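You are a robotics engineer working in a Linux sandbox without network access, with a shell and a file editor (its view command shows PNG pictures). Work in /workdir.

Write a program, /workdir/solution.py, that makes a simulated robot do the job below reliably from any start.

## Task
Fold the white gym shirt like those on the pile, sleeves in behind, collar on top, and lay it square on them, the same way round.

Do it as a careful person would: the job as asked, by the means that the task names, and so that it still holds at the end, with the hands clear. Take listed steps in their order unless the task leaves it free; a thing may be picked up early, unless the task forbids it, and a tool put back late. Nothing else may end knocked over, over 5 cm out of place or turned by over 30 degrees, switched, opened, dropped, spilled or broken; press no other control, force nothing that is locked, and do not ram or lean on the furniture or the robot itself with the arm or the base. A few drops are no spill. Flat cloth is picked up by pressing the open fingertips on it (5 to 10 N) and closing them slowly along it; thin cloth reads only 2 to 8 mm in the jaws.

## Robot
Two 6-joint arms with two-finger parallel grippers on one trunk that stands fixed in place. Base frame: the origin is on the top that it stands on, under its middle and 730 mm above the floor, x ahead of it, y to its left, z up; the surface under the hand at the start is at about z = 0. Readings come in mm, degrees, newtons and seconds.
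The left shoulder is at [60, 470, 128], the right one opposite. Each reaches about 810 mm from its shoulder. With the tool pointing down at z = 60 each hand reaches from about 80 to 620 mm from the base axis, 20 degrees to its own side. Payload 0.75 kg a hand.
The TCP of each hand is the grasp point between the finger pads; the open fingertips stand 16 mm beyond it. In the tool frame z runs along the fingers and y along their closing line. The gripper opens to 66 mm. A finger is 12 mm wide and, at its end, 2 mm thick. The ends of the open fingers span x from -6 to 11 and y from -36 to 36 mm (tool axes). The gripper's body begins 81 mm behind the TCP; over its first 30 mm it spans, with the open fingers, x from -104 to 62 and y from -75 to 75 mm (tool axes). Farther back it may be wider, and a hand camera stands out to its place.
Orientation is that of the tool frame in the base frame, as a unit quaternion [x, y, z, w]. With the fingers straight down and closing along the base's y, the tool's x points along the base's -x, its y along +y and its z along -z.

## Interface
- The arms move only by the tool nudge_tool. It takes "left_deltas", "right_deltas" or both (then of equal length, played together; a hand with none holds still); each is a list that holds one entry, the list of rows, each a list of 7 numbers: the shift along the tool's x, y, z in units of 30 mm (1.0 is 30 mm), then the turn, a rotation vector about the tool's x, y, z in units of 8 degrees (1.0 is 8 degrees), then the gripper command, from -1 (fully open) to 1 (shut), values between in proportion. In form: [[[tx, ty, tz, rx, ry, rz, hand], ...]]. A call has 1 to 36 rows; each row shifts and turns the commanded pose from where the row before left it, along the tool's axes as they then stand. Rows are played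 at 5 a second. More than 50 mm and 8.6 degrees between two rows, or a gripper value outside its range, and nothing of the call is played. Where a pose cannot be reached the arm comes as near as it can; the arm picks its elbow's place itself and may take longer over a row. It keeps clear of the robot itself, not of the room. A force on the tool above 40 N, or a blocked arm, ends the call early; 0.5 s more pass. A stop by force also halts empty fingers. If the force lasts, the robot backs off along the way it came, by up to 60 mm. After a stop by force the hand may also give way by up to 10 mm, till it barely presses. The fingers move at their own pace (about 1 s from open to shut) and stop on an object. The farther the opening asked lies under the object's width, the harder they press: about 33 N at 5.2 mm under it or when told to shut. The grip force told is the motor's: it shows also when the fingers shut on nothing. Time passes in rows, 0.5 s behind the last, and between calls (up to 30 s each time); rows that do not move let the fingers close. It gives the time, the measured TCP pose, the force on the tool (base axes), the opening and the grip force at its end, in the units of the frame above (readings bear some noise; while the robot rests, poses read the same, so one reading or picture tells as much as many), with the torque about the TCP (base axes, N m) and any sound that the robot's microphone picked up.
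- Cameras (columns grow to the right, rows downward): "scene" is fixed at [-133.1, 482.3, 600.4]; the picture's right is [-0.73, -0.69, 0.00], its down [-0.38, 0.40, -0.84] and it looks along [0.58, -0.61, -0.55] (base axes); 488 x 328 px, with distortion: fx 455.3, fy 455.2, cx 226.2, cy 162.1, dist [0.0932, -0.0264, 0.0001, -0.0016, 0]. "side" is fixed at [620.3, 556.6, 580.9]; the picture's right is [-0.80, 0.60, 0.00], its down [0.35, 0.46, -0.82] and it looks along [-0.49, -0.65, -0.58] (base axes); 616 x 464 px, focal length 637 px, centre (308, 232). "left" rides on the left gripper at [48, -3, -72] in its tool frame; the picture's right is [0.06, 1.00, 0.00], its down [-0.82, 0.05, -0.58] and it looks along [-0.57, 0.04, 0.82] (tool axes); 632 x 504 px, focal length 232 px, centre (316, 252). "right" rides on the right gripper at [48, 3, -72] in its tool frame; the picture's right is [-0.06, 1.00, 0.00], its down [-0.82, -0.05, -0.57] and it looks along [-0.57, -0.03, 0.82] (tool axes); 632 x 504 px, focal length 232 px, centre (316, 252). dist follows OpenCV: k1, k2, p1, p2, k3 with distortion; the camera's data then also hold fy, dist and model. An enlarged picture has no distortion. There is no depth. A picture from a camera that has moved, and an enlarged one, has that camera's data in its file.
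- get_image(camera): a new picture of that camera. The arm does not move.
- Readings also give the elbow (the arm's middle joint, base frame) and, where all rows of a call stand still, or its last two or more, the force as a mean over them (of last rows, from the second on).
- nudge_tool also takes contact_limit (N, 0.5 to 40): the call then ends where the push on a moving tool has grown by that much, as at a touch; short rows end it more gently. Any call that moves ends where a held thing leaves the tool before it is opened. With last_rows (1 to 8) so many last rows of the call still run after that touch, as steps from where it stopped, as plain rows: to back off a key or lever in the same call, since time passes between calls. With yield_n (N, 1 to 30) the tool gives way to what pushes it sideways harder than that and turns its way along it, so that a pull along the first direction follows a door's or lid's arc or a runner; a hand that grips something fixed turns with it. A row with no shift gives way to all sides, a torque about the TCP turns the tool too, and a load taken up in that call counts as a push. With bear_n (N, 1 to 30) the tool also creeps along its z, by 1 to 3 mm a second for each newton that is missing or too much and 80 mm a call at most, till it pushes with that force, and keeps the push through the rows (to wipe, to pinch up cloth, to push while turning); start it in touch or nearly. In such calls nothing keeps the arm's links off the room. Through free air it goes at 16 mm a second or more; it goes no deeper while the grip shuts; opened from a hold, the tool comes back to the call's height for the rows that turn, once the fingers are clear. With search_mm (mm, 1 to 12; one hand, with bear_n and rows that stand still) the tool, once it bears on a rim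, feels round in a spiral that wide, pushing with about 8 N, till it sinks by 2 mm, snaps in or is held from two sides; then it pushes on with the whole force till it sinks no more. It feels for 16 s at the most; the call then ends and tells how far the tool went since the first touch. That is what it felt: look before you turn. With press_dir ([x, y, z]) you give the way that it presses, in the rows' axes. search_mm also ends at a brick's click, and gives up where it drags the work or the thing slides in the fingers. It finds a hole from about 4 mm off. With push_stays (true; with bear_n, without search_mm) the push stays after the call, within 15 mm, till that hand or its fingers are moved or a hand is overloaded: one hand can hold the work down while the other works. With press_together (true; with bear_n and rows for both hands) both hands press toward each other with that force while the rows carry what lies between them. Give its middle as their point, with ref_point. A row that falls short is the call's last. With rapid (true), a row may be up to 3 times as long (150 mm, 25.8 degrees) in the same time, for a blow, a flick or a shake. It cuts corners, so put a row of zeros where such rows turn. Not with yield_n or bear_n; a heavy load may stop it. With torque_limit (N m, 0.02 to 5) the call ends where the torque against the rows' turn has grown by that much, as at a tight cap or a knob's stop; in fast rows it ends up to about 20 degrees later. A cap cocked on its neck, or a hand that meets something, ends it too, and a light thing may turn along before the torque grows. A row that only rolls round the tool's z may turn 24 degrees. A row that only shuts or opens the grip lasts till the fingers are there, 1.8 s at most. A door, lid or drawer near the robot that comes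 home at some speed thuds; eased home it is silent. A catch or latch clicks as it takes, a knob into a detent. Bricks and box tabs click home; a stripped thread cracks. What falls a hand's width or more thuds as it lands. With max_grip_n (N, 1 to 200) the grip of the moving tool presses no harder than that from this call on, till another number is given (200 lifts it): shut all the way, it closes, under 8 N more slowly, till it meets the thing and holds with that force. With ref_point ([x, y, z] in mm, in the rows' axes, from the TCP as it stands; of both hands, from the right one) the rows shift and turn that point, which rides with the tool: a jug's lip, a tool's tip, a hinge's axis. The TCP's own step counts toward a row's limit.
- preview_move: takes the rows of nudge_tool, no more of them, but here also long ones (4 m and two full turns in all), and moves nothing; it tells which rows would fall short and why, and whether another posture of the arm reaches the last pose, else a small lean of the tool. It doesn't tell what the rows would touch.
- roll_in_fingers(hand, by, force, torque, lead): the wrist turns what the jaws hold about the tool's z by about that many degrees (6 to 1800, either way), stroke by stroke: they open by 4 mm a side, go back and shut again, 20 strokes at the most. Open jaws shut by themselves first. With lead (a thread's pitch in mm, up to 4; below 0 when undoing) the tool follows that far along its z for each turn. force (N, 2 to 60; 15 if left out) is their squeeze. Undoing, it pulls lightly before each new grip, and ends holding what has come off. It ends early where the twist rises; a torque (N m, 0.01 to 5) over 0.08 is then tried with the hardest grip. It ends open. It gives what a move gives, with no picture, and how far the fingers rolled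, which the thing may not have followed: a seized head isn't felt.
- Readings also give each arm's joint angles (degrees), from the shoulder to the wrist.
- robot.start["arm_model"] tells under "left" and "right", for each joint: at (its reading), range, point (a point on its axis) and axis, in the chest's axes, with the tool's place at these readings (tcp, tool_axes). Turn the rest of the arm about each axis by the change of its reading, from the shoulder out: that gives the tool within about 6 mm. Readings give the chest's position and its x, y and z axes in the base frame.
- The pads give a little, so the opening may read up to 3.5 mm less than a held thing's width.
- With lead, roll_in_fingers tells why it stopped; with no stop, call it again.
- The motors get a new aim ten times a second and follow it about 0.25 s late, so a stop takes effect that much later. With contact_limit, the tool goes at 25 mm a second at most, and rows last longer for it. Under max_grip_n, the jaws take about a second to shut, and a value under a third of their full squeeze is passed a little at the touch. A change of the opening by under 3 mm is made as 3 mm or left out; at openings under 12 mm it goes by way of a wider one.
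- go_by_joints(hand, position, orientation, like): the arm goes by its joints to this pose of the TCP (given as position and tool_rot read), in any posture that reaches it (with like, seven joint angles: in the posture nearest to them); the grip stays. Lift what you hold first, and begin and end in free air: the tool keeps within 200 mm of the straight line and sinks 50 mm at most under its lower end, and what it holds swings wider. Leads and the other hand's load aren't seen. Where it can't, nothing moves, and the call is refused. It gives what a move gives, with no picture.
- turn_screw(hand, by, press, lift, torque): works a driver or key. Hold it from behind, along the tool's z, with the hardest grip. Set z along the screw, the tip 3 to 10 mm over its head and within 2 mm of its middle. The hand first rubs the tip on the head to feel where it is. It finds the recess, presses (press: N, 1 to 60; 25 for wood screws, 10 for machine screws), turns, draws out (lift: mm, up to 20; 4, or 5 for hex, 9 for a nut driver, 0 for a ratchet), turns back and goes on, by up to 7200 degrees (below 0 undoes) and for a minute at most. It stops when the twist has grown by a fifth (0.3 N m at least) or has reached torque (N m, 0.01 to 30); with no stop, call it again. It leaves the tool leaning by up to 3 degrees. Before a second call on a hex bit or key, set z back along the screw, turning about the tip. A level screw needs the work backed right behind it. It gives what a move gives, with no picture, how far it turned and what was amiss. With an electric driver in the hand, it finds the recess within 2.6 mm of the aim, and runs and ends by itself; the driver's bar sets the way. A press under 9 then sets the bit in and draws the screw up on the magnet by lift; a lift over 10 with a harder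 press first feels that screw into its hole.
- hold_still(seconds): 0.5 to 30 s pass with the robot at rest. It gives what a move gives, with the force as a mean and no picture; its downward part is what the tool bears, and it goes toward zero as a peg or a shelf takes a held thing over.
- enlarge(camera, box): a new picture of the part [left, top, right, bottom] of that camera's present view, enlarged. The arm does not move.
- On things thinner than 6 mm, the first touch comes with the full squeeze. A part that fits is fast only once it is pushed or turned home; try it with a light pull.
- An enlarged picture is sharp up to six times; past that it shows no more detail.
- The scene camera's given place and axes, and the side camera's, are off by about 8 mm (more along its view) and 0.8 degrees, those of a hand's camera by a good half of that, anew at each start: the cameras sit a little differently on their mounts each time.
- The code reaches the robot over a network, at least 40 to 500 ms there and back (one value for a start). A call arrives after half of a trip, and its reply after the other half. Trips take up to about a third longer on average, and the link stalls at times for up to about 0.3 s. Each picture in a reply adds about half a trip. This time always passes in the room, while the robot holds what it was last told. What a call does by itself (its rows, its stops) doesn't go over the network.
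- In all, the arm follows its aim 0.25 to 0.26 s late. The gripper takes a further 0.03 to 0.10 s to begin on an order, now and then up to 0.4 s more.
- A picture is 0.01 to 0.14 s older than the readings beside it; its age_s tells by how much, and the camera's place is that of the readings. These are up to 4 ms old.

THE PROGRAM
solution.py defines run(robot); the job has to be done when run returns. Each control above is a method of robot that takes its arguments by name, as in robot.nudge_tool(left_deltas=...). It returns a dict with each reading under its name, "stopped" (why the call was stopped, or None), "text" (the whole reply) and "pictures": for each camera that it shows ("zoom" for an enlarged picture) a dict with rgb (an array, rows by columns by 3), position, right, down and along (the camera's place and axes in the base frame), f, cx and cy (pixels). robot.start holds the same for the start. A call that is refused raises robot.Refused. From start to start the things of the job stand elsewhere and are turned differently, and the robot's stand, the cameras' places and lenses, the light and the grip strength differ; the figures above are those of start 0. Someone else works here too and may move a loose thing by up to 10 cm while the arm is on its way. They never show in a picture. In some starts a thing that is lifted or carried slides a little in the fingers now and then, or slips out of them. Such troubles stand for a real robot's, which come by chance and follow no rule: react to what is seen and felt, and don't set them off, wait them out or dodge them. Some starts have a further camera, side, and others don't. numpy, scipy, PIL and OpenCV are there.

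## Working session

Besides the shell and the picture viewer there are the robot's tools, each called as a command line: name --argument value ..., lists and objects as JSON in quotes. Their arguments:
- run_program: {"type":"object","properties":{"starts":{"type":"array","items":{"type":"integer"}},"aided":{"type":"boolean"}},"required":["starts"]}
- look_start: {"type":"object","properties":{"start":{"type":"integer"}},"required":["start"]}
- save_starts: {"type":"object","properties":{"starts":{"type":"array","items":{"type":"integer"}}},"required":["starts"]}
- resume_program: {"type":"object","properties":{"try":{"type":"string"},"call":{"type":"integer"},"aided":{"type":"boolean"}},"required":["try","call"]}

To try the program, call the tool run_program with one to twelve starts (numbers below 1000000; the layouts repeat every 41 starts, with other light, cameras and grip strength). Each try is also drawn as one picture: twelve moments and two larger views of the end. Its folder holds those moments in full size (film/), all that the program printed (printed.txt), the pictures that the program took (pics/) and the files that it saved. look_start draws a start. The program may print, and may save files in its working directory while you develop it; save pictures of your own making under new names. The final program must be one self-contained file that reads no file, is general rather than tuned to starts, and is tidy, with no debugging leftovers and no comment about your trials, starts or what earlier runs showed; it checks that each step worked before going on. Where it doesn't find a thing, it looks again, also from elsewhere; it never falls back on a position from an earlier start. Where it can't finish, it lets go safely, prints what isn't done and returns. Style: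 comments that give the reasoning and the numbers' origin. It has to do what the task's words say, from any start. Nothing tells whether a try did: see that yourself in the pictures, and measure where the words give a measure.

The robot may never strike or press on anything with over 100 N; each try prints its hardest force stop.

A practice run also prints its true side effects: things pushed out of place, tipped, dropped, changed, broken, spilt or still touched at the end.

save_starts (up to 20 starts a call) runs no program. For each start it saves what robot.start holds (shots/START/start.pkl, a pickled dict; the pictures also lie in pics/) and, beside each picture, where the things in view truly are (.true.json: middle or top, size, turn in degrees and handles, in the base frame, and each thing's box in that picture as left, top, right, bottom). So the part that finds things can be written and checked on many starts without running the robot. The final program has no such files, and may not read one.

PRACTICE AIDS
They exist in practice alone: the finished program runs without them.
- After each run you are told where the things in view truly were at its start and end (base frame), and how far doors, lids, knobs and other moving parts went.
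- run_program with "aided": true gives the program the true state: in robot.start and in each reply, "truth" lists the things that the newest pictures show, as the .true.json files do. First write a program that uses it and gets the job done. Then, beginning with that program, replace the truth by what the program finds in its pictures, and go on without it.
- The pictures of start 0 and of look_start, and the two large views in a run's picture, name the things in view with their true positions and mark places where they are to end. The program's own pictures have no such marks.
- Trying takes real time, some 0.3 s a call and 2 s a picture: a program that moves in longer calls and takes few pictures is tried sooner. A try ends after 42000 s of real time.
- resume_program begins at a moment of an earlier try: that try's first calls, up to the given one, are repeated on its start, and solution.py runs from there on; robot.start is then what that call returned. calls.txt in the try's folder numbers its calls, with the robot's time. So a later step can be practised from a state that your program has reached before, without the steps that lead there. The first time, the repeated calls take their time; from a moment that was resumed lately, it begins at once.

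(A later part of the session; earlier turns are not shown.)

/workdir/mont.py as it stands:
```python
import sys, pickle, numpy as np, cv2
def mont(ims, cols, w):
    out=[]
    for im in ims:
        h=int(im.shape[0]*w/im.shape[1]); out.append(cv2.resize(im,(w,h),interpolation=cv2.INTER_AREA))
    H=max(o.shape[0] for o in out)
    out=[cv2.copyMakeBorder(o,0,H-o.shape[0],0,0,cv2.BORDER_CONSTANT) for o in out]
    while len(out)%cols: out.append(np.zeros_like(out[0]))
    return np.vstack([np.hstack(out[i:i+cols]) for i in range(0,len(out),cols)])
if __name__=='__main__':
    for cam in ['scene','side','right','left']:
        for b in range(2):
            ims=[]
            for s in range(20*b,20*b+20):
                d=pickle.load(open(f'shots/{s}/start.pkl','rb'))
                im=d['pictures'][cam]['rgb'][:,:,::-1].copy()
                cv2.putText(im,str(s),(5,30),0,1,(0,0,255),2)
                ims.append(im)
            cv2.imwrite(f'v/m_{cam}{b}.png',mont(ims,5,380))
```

```bash
cd /workdir && cat p1_core.py
```

```text
"""Fold the gym shirt like those on the pile and lay it on them.

Lengths are in mm and angles in degrees, in the base frame. A garment's own
frame has u from the middle of the hem toward the collar and v to the left of it.
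"""
from contextlib import suppress
from itertools import product
from typing import NamedTuple

import cv2
import numpy as np
from scipy import ndimage
from scipy.spatial.transform import Rotation

HANDS = ("left", "right")
UP = np.array([0.0, 0.0, 1.0])

# Figures from the robot's description.
TIP = 16.0                      # the fingertips stand this far beyond the TCP
OPEN = 66.0                     # full opening of the jaws
ROW_MM, ROW_DEG = 30.0, 8.0     # units of a row
MAX_MM, MAX_DEG = 48.0, 8.3     # just under the 50 mm and 8.6 degrees allowed per row
MAX_ROWS = 36
# Points of the gripper's body in tool axes from the fingertips: the spans that are given for its
# first 30 mm (the jaws' rail along y, a bracket either way along x), the wrist behind it,
# and the rim of the camera, 15 mm from its lens.
BODY = np.array([(x, side * y, z) for x, y in ((-104, 35), (-45, 75), (45, 75), (62, 30))
                 for side in (-1, 0, 1) for z in (-97, -127)]
                + [(x, y, -216) for x in (-45, 45) for y in (-45, 45)]
                + [(62, y, -77) for y in (-18, 18)], float)

TRAVEL_Z = 110.0                # fingertips cross the table this high, over baskets and piles


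class Trouble(Exception):
    """A step did not work and cannot be put right."""


    """A step did not work, but the shirt has been found anew and the step can be begun again."""


class Slipped(Again):
    """The fingers have missed or lost the cloth, and may have shifted its edge."""


# ---------------------------------------------------------------- geometry

def rot(axis, degrees):
    """Rotation matrix about an axis."""
    return cv2.Rodrigues(np.asarray(axis, float) * np.radians(degrees))[0]


def rot_y(degrees):
    c, s = np.cos(np.radians(degrees)), np.sin(np.radians(degrees))
    return np.array([[c, 0, s], [0, 1, 0], [-s, 0, c]])


def rot_z(degrees):
    c, s = np.cos(np.radians(degrees)), np.sin(np.radians(degrees))
    return np.array([[c, -s, 0], [s, c, 0], [0, 0, 1]])


def turn_vector(matrix):
    """Rotation vector in degrees."""
    return Rotation.from_matrix(matrix).as_rotvec(degrees=True)


def heading(degrees):
    return np.array([np.cos(np.radians(degrees)), np.sin(np.radians(degrees))])


def bearing(vector):
    return float(np.degrees(np.arctan2(vector[1], vector[0])))


def wrap(degrees):
    return (degrees + 180.0) % 360.0 - 180.0


def at_height(xy, z):
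    return np.array([xy[0], xy[1], z], float)


def tool(yaw, lean=0.0):
    """Tool axes with the hand camera looking toward yaw and the fingers leaning that way.

    The jaws close across yaw, so both fingertips stand at the same height."""
    return rot_z(yaw) @ rot_y(180.0 - lean)


def tipped(axes, toward, degrees):
    """Tool axes tipped so that fingers that pointed down point toward a bearing."""
    return rot(at_height(heading(toward - 90.0), 0), degrees) @ axes


def place(pose, points):
    """Points (u, v) of a garment lying at pose (x, y, turn), in the base frame."""
    return np.asarray(points, float) @ rot_z(pose[2])[:2, :2].T + np.asarray(pose[:2])


def unplace(pose, points):
    """Points of the base frame in the frame of a garment."""
    return (np.asarray(points, float) - np.asarray(pose[:2])) @ rot_z(pose[2])[:2, :2]


def along_outline(polygon, step):
    """Evenly spread points on a closed polygon."""
    closed = np.vstack([polygon, polygon[:1]])
    run = np.r_[0, np.cumsum(np.linalg.norm(np.diff(closed, axis=0), axis=1))]
    s = np.arange(0, run[-1], step)
    return np.c_[np.interp(s, run, closed[:, 0]), np.interp(s, run, closed[:, 1])]


# ---------------------------------------------------------------- the arms

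class Arm:
    """One arm: its kinematics, its readings and their errors.

    Angles are kept as (azimuth, upper arm from upright, elbow bend, forearm roll, wrist bend,
    tool roll). A pose is (fingertip middle, tool axes)."""

    def __init__(self, name, start):
        self.name = name
        model = start["arm_model"][name]
        points = np.array(model["point"], float)
        self.shoulder = points[1] + np.array(start["chest position"])
        self.upper = np.linalg.norm(points[3] - points[1])
        self.fore = np.linalg.norm(points[5] - points[3])
        self.hand = np.linalg.norm(np.array(model["tcp"]) - points[5]) + TIP
        # The upper arm is cranked, so its line differs from the shoulder's reading by a fixed angle.
        line = points[3] - points[1]
        crank = np.degrees(np.arcsin(np.hypot(*line[:2]) / self.upper))
        crank = crank * np.sign(line[:2] @ (points[5] - points[1])[:2]) - model["at"][1]
        ranges = np.array(model["range"], float)[[0, 1, 3, 4, 5, 6]]
        self.ranges = ranges + np.array([0, crank, -crank, 0, 0, 0])[:, None]
        self.errors = np.zeros(12)      # six joint zeros, then shift and turn of the camera's mount
        self.read(start)
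        picture = start["pictures"][name]
        tip, axes = self.reading
        self.mount = (axes.T @ (picture["position"] - tip),
                      axes.T @ np.c_[picture["right"], picture["down"], picture["along"]])
        self.opening = OPEN             # what the jaws were last told

    def read(self, reply):
        axes = Rotation.from_quat(reply[self.name + "_tool_rot"]).as_matrix()
        self.reading = (np.array(reply[self.name + "_position"]) + TIP * axes[:, 2], axes)
        self.width = reply[self.name + "_grip_width"]

    def angles(self, tip, axes):
        wrist = tip - self.hand * axes[:, 2] - self.shoulder
        a, b = self.upper, self.fore
        d = min(np.linalg.norm(wrist), a + b - 1e-6)
        slope = np.degrees(np.arctan2(np.hypot(wrist[0], wrist[1]), wrist[2]))
        upper = slope - np.degrees(np.arccos(np.clip((a * a + d * d - b * b) / (2 * a * d), -1, 1)))
        fore = slope + np.degrees(np.arccos(np.clip((b * b + d * d - a * a) / (2 * b * d), -1, 1)))
        m = (rot_z(bearing(wrist)) @ rot_y(fore)).T @ axes
        return np.array([bearing(wrist), upper, fore - upper, bearing(m[:2, 2]),
                         np.degrees(np.arccos(np.clip(m[2, 2], -1, 1))), bearing((-m[2, 0], m[2, 1]))])

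    def links(self, q):
        """Elbow, wrist and pose at these angles."""
        swing = rot_z(q[0])
        fore = swing @ rot_y(q[1] + q[2])
        axes = fore @ rot_z(q[3]) @ rot_y(q[4]) @ rot_z(q[5])
        elbow = self.shoulder + self.upper * (swing @ rot_y(q[1]))[:, 2]
        wrist = elbow + self.fore * fore[:, 2]
        return elbow, wrist, (wrist + self.hand * axes[:, 2], axes)

    def shifted(self, pose, change):
        return self.links(self.angles(*pose) + change)[2]

    @property
    def pose(self):
        """Where the fingertips truly are."""
        return self.shifted(self.reading, self.errors[:6])

    def as_read(self, step):
        """What the readings will say when the hand truly stands at a step."""
        return (*self.shifted(step[:2], -self.errors[:6]), step[2])

    def camera(self, pose, errors=None):
        """Place and axes of the hand's camera when the tool truly has this pose."""
        errors = self.errors if errors is None else errors
        tip, axes = pose
        return (tip + axes @ (self.mount[0] + errors[6:9]),
                axes @ cv2.Rodrigues(np.radians(errors[9:]))[0] @ self.mount[1])

    def slack(self, tip, axes):
        """How far, in degrees, the nearest joint is from trouble; below 0 the pose is avoided.

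        An elbow within 20 degrees of straight and a wrist within 15 are trouble too: there small
        steps of the tool need large steps of the joints."""
        q = self.angles(tip, axes) - self.errors[:6]
        stretch = np.linalg.norm(tip - self.hand * axes[:, 2] - self.shoulder) - self.upper - self.fore
        return min((q - self.ranges[:, 0]).min() - 3, (self.ranges[:, 1] - q).min() - 3,
                   q[2] - 20 - max(stretch, 0), 150 - q[2], q[4] - 15)

    def spine(self, pose):
        """Points along the forearm and the hand, for keeping the two arms apart."""
        elbow, wrist, _ = self.links(self.angles(*pose[:2]))
        return np.vstack([np.linspace(elbow, wrist, 5), np.linspace(wrist, pose[0] - 100 * pose[1][:, 2], 3)])


def between(a, b, share):
    """The step (fingertips, axes, opening) that lies a share of the way from a to b."""
    turn = cv2.Rodrigues(np.radians(turn_vector(a[1].T @ b[1])) * share)[0]
    return a[0] + (b[0] - a[0]) * share, a[1] @ turn, a[2] + (b[2] - a[2]) * share


def effort(a, b):
    """How many of the longest plain rows lie between two steps."""
    return max(np.linalg.norm(b[0] - a[0]) / MAX_MM, np.linalg.norm(turn_vector(a[1].T @ b[1])) / MAX_DEG, 1e-3)


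def line(a, b, rows):
    """Evenly spaced steps from a (left out) to b."""
    return [between(a, b, k / rows) for k in range(1, rows + 1)]


def rows_of(steps):
    """The rows that lead from each step to the next, as nudge_tool takes them."""
    return [[[*map(float, a[1].T @ (b[0] - TIP * b[1][:, 2] - a[0] + TIP * a[1][:, 2]) / ROW_MM),
              *map(float, turn_vector(a[1].T @ b[1]) / ROW_DEG), float(np.clip(1 - 2 * b[2] / OPEN, -1, 1))]
             for a, b in zip(steps, steps[1:])]]


class Rig:
    """Moves the two arms along tracks of steps (fingertips, axes, opening), in true coordinates.

    Friction stops a hand several mm short of its command. Each call counts its rows from where the
    hand is read to be, so that lag cancels in a call that goes on the way the last one ended."""

    def __init__(self, robot):
        self.robot = robot
        self.arms = {name: Arm(name, robot.start) for name in HANDS}

    def step(self, hand):
        """The step at which a hand stands."""
        return (*self.arms[hand].pose, self.arms[hand].opening)

    def play(self, tracks, **options):
        """Plays the tracks together; returns whether they ran to their end."""
        count = max(map(len, tracks.values()))
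        told = {h: [(*self.arms[h].reading, self.arms[h].opening)] for h in tracks}
        for k in range(count):
            goals = {h: self.arms[h].as_read(track[min(k, len(track) - 1)]) for h, track in tracks.items()}
            rows = int(np.ceil(max(effort(told[h][-1], goals[h]) for h in tracks)))
            for h in tracks:
                told[h] += line(told[h][-1], goals[h], rows)
        count = max(map(len, told.values())) - 1
        return all(self._call({h: steps[k:k + MAX_ROWS + 1] for h, steps in told.items()}, options)
                   for k in range(0, count, MAX_ROWS))

    def _call(self, told, options):
        reply = self.robot.nudge_tool(**{h + "_deltas": rows_of(steps) for h, steps in told.items()}, **options)
        for h, arm in self.arms.items():
            arm.read(reply)
            if h in told:
                arm.opening = told[h][-1][2]
        return not reply["stopped"] and "out of reach" not in reply["text"]

    def allows(self, hand, steps):
        """Whether a hand can go through these steps without meeting the robot's own body."""
        arm = self.arms[hand]
        rows = rows_of([(*arm.reading, arm.opening)] + [arm.as_read(step) for step in steps])
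        return "fall short" not in self.robot.preview_move(**{hand + "_deltas": rows})["text"]

    def route(self, hand, start, goal, height):
        """Corners of a way to goal: up, across by the joints (which is always in reach), down."""
        arm = self.arms[hand]

        def raised(step):
            tip = at_height(step[0], max(step[0][2], height))
            while tip[2] > step[0][2] + 5 and arm.slack(tip, step[1]) < 0:
                tip[2] -= 5
            return tip, step[1], step[2]

        a, b = raised(start), raised(goal)
        qa, qb = arm.angles(*a[:2]), arm.angles(*b[:2])
        corners = [start, a]
        for share in np.linspace(0, 1, 13)[1:]:
            tip, axes = arm.links(qa + (qb - qa) * share)[2]
            floor = a[0][2] + (b[0][2] - a[0][2]) * share
            corners.append((at_height(tip, max(tip[2], min(floor, height))), axes, goal[2]))
        return corners + [goal]

    def travel(self, goals, height=TRAVEL_Z, first=None):
        """Takes the hands to their goals through free air, after the tracks in first.

        A move that is stopped is tried again from where it ended, higher up."""
        for raised in (0, 40, 80):
            if self.play(self._travel_tracks(goals, height + raised, None if raised else first)):
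                return
        if any(np.linalg.norm(self.arms[h].pose[0] - goal[0]) > 40 for h, goal in goals.items()):
            raise Trouble("an arm does not get to where it is sent")

    def _travel_tracks(self, goals, height, first):
        first = {h: (first or {}).get(h, [self.step(h)]) for h in goals}
        lead = max(map(len, first.values()))
        routes = {h: self.route(h, first[h][-1], goal, height) for h, goal in goals.items()}
        cost = {h: np.cumsum([0, *map(effort, r, r[1:])]) for h, r in routes.items()}
        rows = int(np.ceil(1.08 * max(c[-1] for c in cost.values()))) + 1
        tracks = {}
        for h, corners in routes.items():
            marks = np.interp(np.linspace(0, cost[h][-1], rows + 1)[1:], cost[h], np.arange(len(corners)))
            index = np.minimum(marks.astype(int), len(corners) - 2)
            tracks[h] = (first[h] + first[h][-1:] * (lead - len(first[h]))
                         + [between(corners[i], corners[i + 1], m - i) for i, m in zip(index, marks)])[lead == 1:]
        return tracks
```

```bash
cd /workdir && ls runs | tail -30; cat runs/060_start15469/printed.txt | tail -70; cat ls.sh; cat pv.py; cat fv.py
```

```text
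058_start651240
058_start675148
058_start814130
058_start862265
058_start86952
058_start962998
059_start130233
059_start177714
059_start259764
059_start319012
059_start325321
059_start377157
059_start455135
059_start478572
059_start493139
059_start572196
059_start654230
059_start776584
060_start15469
060_start236909
060_start448873
060_start478572
060_start607727
060_start712847
060_start743378
060_start861850
060_start872781
060_start895172
060_start903049
060_start974046

#!/bin/bash
cd /workdir; for d in runs/$1_*; do echo "${d#runs/$1_start} $(head -1 $d/printed.txt) $(grep -E '^(leg|   trail|nearest|wipe|short|Not done|AGAIN|no shove|shove|PINCH|tuck|R end shirt)|stopped:' $d/log.txt | sed -e 's/^leg.*given //' -e 's/   trail /t/' -e 's/\(\.[0-9]\)[0-9]*/\1/g' -e 's/\.0\b//g' -e "s/PINCH\|'left':\|'right':\|[{},]\|R end shirt\|corners\|nearest -[0-9.]*//g" -e 's/  */ /g' -e 's/^ //' | tr '\n' '|')"; done
# pv.py RUN a+b : right-hand views from the pinch on, rectified about the pile (z=10), plus raw
import sys,pickle,re
exec(''.join(open(f).read() for f in ('p1_core.py','p2_vision.py')))
rows=[]
for s in sys.argv[2].split('+'):
    st,err,pics=pickle.load(open(f'runs/{sys.argv[1]}_start{s}/views.pkl','rb'))
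    arm=Arm('right',st); arm.errors=err['right']; last=None
    for l in open(f'runs/{sys.argv[1]}_start{s}/log.txt'):
        m=re.match(r'\s+#(\d+) pic right',l)
        if m: last=int(m.group(1))
        if l.startswith('pile '): n0=last
    P=[q for q in pics if q[1]=='right']; i=[q[0] for q in P].index(n0); row=[]
    for n,cam,p,J,T in [P[i-1],P[i]]+P[i+2:i+7]+[P[-1]]:
        rgb=cv2.imdecode(p['rgb'],1); v=View(dict(p,rgb=rgb),arm)
        g=np.stack(np.meshgrid(np.arange(400,-140,-1.8),np.arange(140,-140,-1.8),indexing='ij'),-1)
        im=v.sample(rgb,np.dstack([place(P[-1][3]['pile'],g),np.full(g.shape[:2],10 if n!=P[-1][0] else 56)]))
        im=np.clip(im*235./np.percentile(im,97),0,255).astype(np.uint8)[...,::-1].copy()
        for x in (140-94,140,140+94): cv2.line(im,(int(x/1.8),0),(int(x/1.8),400),(0,200,0),1)
        cv2.putText(im,f'{s}:{n}',(3,14),0,0.45,(0,255,255),1); row.append(im)
    rows.append(np.hstack(row))
cv2.imwrite('v/show.png',np.vstack(rows))
# fv.py RUN [cols] : final top views (last right picture) of all starts of a run, about the pile as last known
import sys,pickle,glob
exec(''.join(open(f).read() for f in ('p1_core.py','p2_vision.py')))
from mont import mont
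ims=[]
for d in sorted(sum((glob.glob(f'runs/{r}*') for r in sys.argv[1].split('+')),[])):
    try: st,err,pics=pickle.load(open(f'{d}/views.pkl','rb'))
    except Exception: continue
    arm=Arm('right',st if 'arm_model' in st and 'right' in st['pictures'] else pickle.load(open(f"shots/{d.split('start')[1]}/start.pkl",'rb'))); arm.errors=err['right']
    n,cam,p,J,T=[p for p in pics if p[1]=='right'][-1]
    rgb=cv2.imdecode(p['rgb'],1); v=View(dict(p,rgb=rgb),arm)
    g=np.stack(np.meshgrid(np.arange(155,-155,-1.),np.arange(135,-135,-1.),indexing='ij'),-1)
    im=v.sample(rgb,np.dstack([place(J['pile'],g),np.full(g.shape[:2],56)]))
    im=np.clip(im*235./np.percentile(im,97),0,255)/255; im=(255*im**1.4).astype(np.uint8)[...,::-1].copy()
    cv2.rectangle(im,(135-94,155-114),(135+94,155+114),(0,200,0),1); cv2.putText(im,d[5:].replace('start',''),(3,14),0,0.5,(0,255,255),1); ims.append(im)
cv2.imwrite('v/show.png',mont(ims,int(sys.argv[2]) if len(sys.argv)>2 else 6,270))
```

```bash
cd /workdir && cat dev.py
```

```text
# ---------------------------------------------------------------- DEV ONLY
import pickle, time, contextlib, traceback
np.set_printoptions(precision=1, suppress=True, linewidth=200)
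class Spy:
    def __init__(s, robot):
        s._r = robot; s.start = robot.start; s.Refused = robot.Refused; s.n = 0; s.pics = []; s.t = 0; s.w0 = time.time(); s.truth = robot.start.get('truth')
    def __getattr__(s, name):
        if name == 'job': raise AttributeError
        def call(**kw):
            w = time.time(); r = getattr(s._r, name)(**kw); s.n += 1
            if r.get('truth'): s.truth = r['truth']
            if name in ('get_image', 'enlarge'):
                p = next(iter(r['pictures'].values())); j = getattr(s, 'job', None)
                s.pics.append((s.n, kw['camera'], dict(p, rgb=cv2.imencode('.png', p['rgb'])[1]), {k: np.copy(getattr(j, k)) if k != 'sides' else list(j.sides) for k in ('pose', 'sides', 'end', 'pile', 'size', 'half', 'package') if getattr(j, k, None) is not None}, [t for t in s.truth or [] if 'neck' in t]))
                t = s.pics[-1][-1]
                print('  #%d pic %s' % (s.n, kw['camera']), *([np.array(t[0]['own_corners']).round().astype(int).tolist(), t[0]['neck'], t[0].get('top_z')] if t and kw['camera'] == 'right' else [])); return r
            hs = [h for h in HANDS if h + '_deltas' in kw]
            print('  #%d %s rows=%d %s t=%.1f (+%.1f) wall=%.0f' % (s.n, name, len(kw[hs[0] + '_deltas'][0]) if hs else 0,
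                  {k: v for k, v in kw.items() if 'deltas' not in k}, r.get('t', 0), r.get('t', 0) - s.t, time.time() - s.w0),
                  *[l for l in r['text'].split('\n') if l.split(':')[0] not in r or l.startswith('stopped')])
            s.t = r.get('t', s.t); s.last = r
            return r
        return call
_call0 = Rig._call
def _call(self, told, options):
    ok = _call0(self, told, options); r = self.robot.last
    for h in told:
        a = self.arms[h]
        print('      %s tip %s err %s rot %s F %s w %.1f' % (h[0], a.pose[0], a.reading[0] - told[h][-1][0], turn_vector(a.reading[1] @ told[h][-1][1].T), np.array(r[h + '_ft_force']), a.width))
    return ok
Rig._call = _call
def report(self, tag):
    for t in getattr(self.robot, 'truth', None) or []:
        if 'neck' in t:
            print('R', tag, 'shirt c', unplace(self.pile, t['centre'][:2]).round(), t['centre'][2], 'corners', [[*unplace(self.pile, c[:2]).round().astype(int).tolist(), int(c[2])] for c in t['corners']], 'top', t['top_z'], 'neck', unplace(self.pile, t['neck'][:2]).round(), t['neck'][2])
        elif 'folded' in t['name']:
            print('R', tag, 'pile', t['centre'][2], unplace(self.pile, t['centre'][:2]).round(), 'turn %.1f' % wrap(t['yaw'] + 90 - self.pile[2]))
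Job.report = report
TEST = {}
def dev_show(self):
    self.rig.travel({"left": (np.array([*(self.pile[:2] + (60, 440)), 170]), tool(-100, 50), OPEN), "right": self.over_pile()}, height=140)
    self.snap(HANDS); self.report('end')
_fin = Job.finish
def _finish(self):
    try: _fin(self)
    finally: dev_show(self)
Job.finish = _finish
_pinch = Job.pinch
def _pinch2(self, grips, *a, **k):
    _pinch(self, grips, *a, **k); self.npinch = getattr(self, 'npinch', 0) + 1
    if TEST.get('lose', (0,))[0] == self.npinch:      # practice of the recovery: one hand lets go at once
        h = TEST['lose'][1]; self.rig.play(self.release([h]))
Job.pinch = _pinch2
_turn = Job.turn_in
def _turn2(self, k, grips, correct):
    if TEST.get('only') and TEST['only'][0] == k and len(grips) == 2: h = TEST.pop('only')[1]; grips = {h: grips[h]}
    _turn(self, k, grips, correct)
Job.turn_in = _turn2
_snap = Job.snap
def _snap2(self, hands):
    v = _snap(self, hands); a = self.arms['right']
    if TEST.get('drop') is not None and self.package is not None and a.opening == 0 and unplace(self.pile, a.pose[0][:2])[0] < TEST['drop']:
        TEST.pop('drop'); print('TEST drop'); s = self.rig.step('right')
        self.rig.play({'right': [(*s[:2], 20.0)] * 2 + [(s[0] + 15 * UP, s[1], 20.0)]}); self.rig.play({'right': [(s[0] + 15 * UP, s[1], 0.0)]})
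    return v
Job.snap = _snap2
_run = run
def run(robot):
    with open('log.txt', 'w', buffering=1) as f, contextlib.redirect_stdout(f):
        spy = Spy(robot)
        try: _run(spy)
        except Exception: traceback.print_exc(file=f)
        pickle.dump((robot.start, {h: a.errors for h, a in spy.job.arms.items()}, spy.pics), open('views.pkl', 'wb'))
        print('END t=%.0f wall=%.0f' % (spy.t, time.time() - spy.w0))
```

```bash
cd /workdir && grep -vE '^\s+#[0-9]+ (preview)' runs/060_start15469/log.txt | sed -n '/^pile/,$p' | tail -75 | cut -c1-220
```

```text
      r tip [ 261.6 -230.3  292.4] err [-4.7 -5.1  2.3] rot [ 0.9 -1.4 -0.5] F [-2.5 -4.2 -5.1] w 66.0
  #90 pic right
   darker 0.206 12.0
pile [ 267.9 -235.2    7.9] -> [ 267.5 -235.4    7.9]
lack -137.29565466240896
beside [ 0.  -1.5] 4.752339613214787
  #91 nudge_tool rows=8 {} t=149.9 (+2.8) wall=2803
      r tip [ 413.9 -215.5   82. ] err [0.7 6.2 5. ] rot [-0.  -0.3  0.5] F [2.  1.4 3.1] w 36.0
  #92 pic right
   hover right [ 2.6 -1.2] 0.83
  #93 nudge_tool rows=3 {} t=151.7 (+1.8) wall=2811
      r tip [ 414.7 -222.3   21.9] err [-0.8 -1.1 -0.1] rot [-0.   0.1  0.1] F [1.6 1.4 2.7] w 36.0
  #94 nudge_tool rows=9 {'bear_n': 7.0} t=154.3 (+2.6) wall=2887
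      r tip [ 416.2 -222.1    1.2] err [  1.4   0.6 -20.8] rot [ 0.6 -0.6  0. ] F [-1.8  0.8 11.3] w 35.5
  #95 nudge_tool rows=6 {'bear_n': 7.0} t=156.2 (+1.9) wall=2967
      r tip [ 429.9 -218.8    1.4] err [-3.9 -0.7  0.3] rot [-0.   0.9 -0.3] F [-8.2 -4.8 10.7] w 4.0
PINCH {'right': 4.0}
  #96 nudge_tool rows=4 {} t=157.8 (+1.6) wall=3022
      r tip [ 422.5 -221.8   65.3] err [  4.5  -1.2 -19.4] rot [-1.2  1.6 -0.2] F [ 6.   4.1 -0.2] w 4.0
nearest -97.12762670250335 0 0
  #98 nudge_tool rows=3 {} t=159.4 (+1.6) wall=3073
      r tip [ 383.  -223.1  112.3] err [-3.1 -0.3  4.3] rot [-0.2  0.2  0.1] F [5.1 5.3 1. ] w 3.8
  #99 pic right
leg 119 z 112 tw 0 given -3.0
  #100 nudge_tool rows=2 {} t=161.0 (+1.6) wall=3124
      r tip [ 354.6 -224.8  109.2] err [ 0.5 -0.6  1.3] rot [-0.2 -0.5  0.1] F [5.6 4.7 0.5] w 3.8
  #101 pic right
   trail -23 -13 0.8
leg 87 z 109 tw 12 given -1.0
  #102 nudge_tool rows=2 {} t=162.7 (+1.7) wall=3215
      r tip [ 323.2 -226.6  107.9] err [ 1.1 -1.1 -0.1] rot [ 0.  -0.4 -0.5] F [4.  4.8 0.2] w 3.8
  #103 pic right
   trail -14 -16 0.6
leg 56 z 108 tw 12 given -2.0
  #104 nudge_tool rows=2 {} t=164.2 (+1.5) wall=3318
      r tip [ 290.9 -226.1  109.2] err [0.6 0.6 1.1] rot [ 0.3 -0.1  0.2] F [ 4.   4.6 -0.4] w 3.8
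  #105 pic right
leg 24 z 109 tw 12 given -1.0
  #106 nudge_tool rows=2 {} t=165.8 (+1.6) wall=3397
      r tip [ 258.1 -228.9  108.2] err [-0.4  1.7  0.2] rot [ 0.1 -0.4  0.2] F [4.5 5.  0.1] w 3.8
  #107 pic right
leg -8 z 108 tw 12 given -2.0
  #108 nudge_tool rows=2 {} t=167.6 (+1.8) wall=3480
      r tip [ 227.2 -235.9  108.3] err [ 0.2 -0.9  0.2] rot [ 0.3 -0.3  0. ] F [ 2.5  5.3 -0.8] w 3.8
  #109 pic right
leg -40 z 108 tw 12 given -2.0
  #110 nudge_tool rows=2 {} t=169.2 (+1.6) wall=3555
      r tip [ 193.  -244.3  109.2] err [-2.4 -5.   1.1] rot [ 0.5 -0.3 -0.2] F [-1.4 -4.7 -2.3] w 3.8
  #111 pic right
leg -72 z 109 tw 12 given -1.0
  #112 nudge_tool rows=2 {} t=170.7 (+1.5) wall=3648
      r tip [ 173.6 -239.5   67.5] err [3.1 3.3 5.4] rot [ 0.4 -0.3  0.4] F [2.7 0.  2.3] w 3.8
  #113 nudge_tool rows=1 {} t=171.7 (+1.0) wall=3690
      r tip [ 181.1 -240.4   52.5] err [-3.3  0.4 -1.5] rot [ 0.   0.2 -0.3] F [-0.8  1.1  3.2] w 3.5
wipe 5 0
  #116 nudge_tool rows=14 {} t=176.2 (+4.5) wall=3787
      r tip [ 261.3 -224.8  283.6] err [-4.6  0.6 -6.3] rot [-0.6  0.3  0.3] F [-3.7 -3.8 -4.2] w 65.8
  #117 pic right
overhang 0 43 [-10.9  -4.5   3.6]
overhang 0 43 [-10.9  -4.5   3.6]
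short 3.6258738481354165
overhang 0 43 [-10.9  -4.5   3.6]
overhang 1 45 [-10.6  -1.8   6.4]
overhang 2 41 [-5.1  0.5  7.1]
overhang 3 56 [-6.2 13.7 34.1]
  #118 nudge_tool rows=13 {} t=179.9 (+3.7) wall=3798
      l tip [329.5 202.  174.8] err [ 2.1 -2.5  4.6] rot [ 0.3 -0.7 -0.1] F [ 0.1 -0.3  2.2] w 65.8
      r tip [ 270.  -226.1  291.4] err [ 3.7 -0.6  1.4] rot [-0.1  0.2  0.2] F [-2.1 -3.2 -3.5] w 65.8
  #119 pic left
  #120 pic right
Not done: leaving it square on the pile, and what follows it: it reaches 34 mm past an edge of the pile
  #121 nudge_tool rows=13 {} t=184.2 (+4.3) wall=3812
      l tip [299.1 330.1 207. ] err [ -1.1   0.  -13. ] rot [0.1 1.6 0.5] F [ 0.9  0.8 -3.9] w 65.8
      r tip [ 303.  -327.8  258. ] err [ 2.9  2.2 -1.8] rot [-0.5  0.8 -0.1] F [4.5 2.9 3.5] w 65.8
END t=184 wall=3812
```

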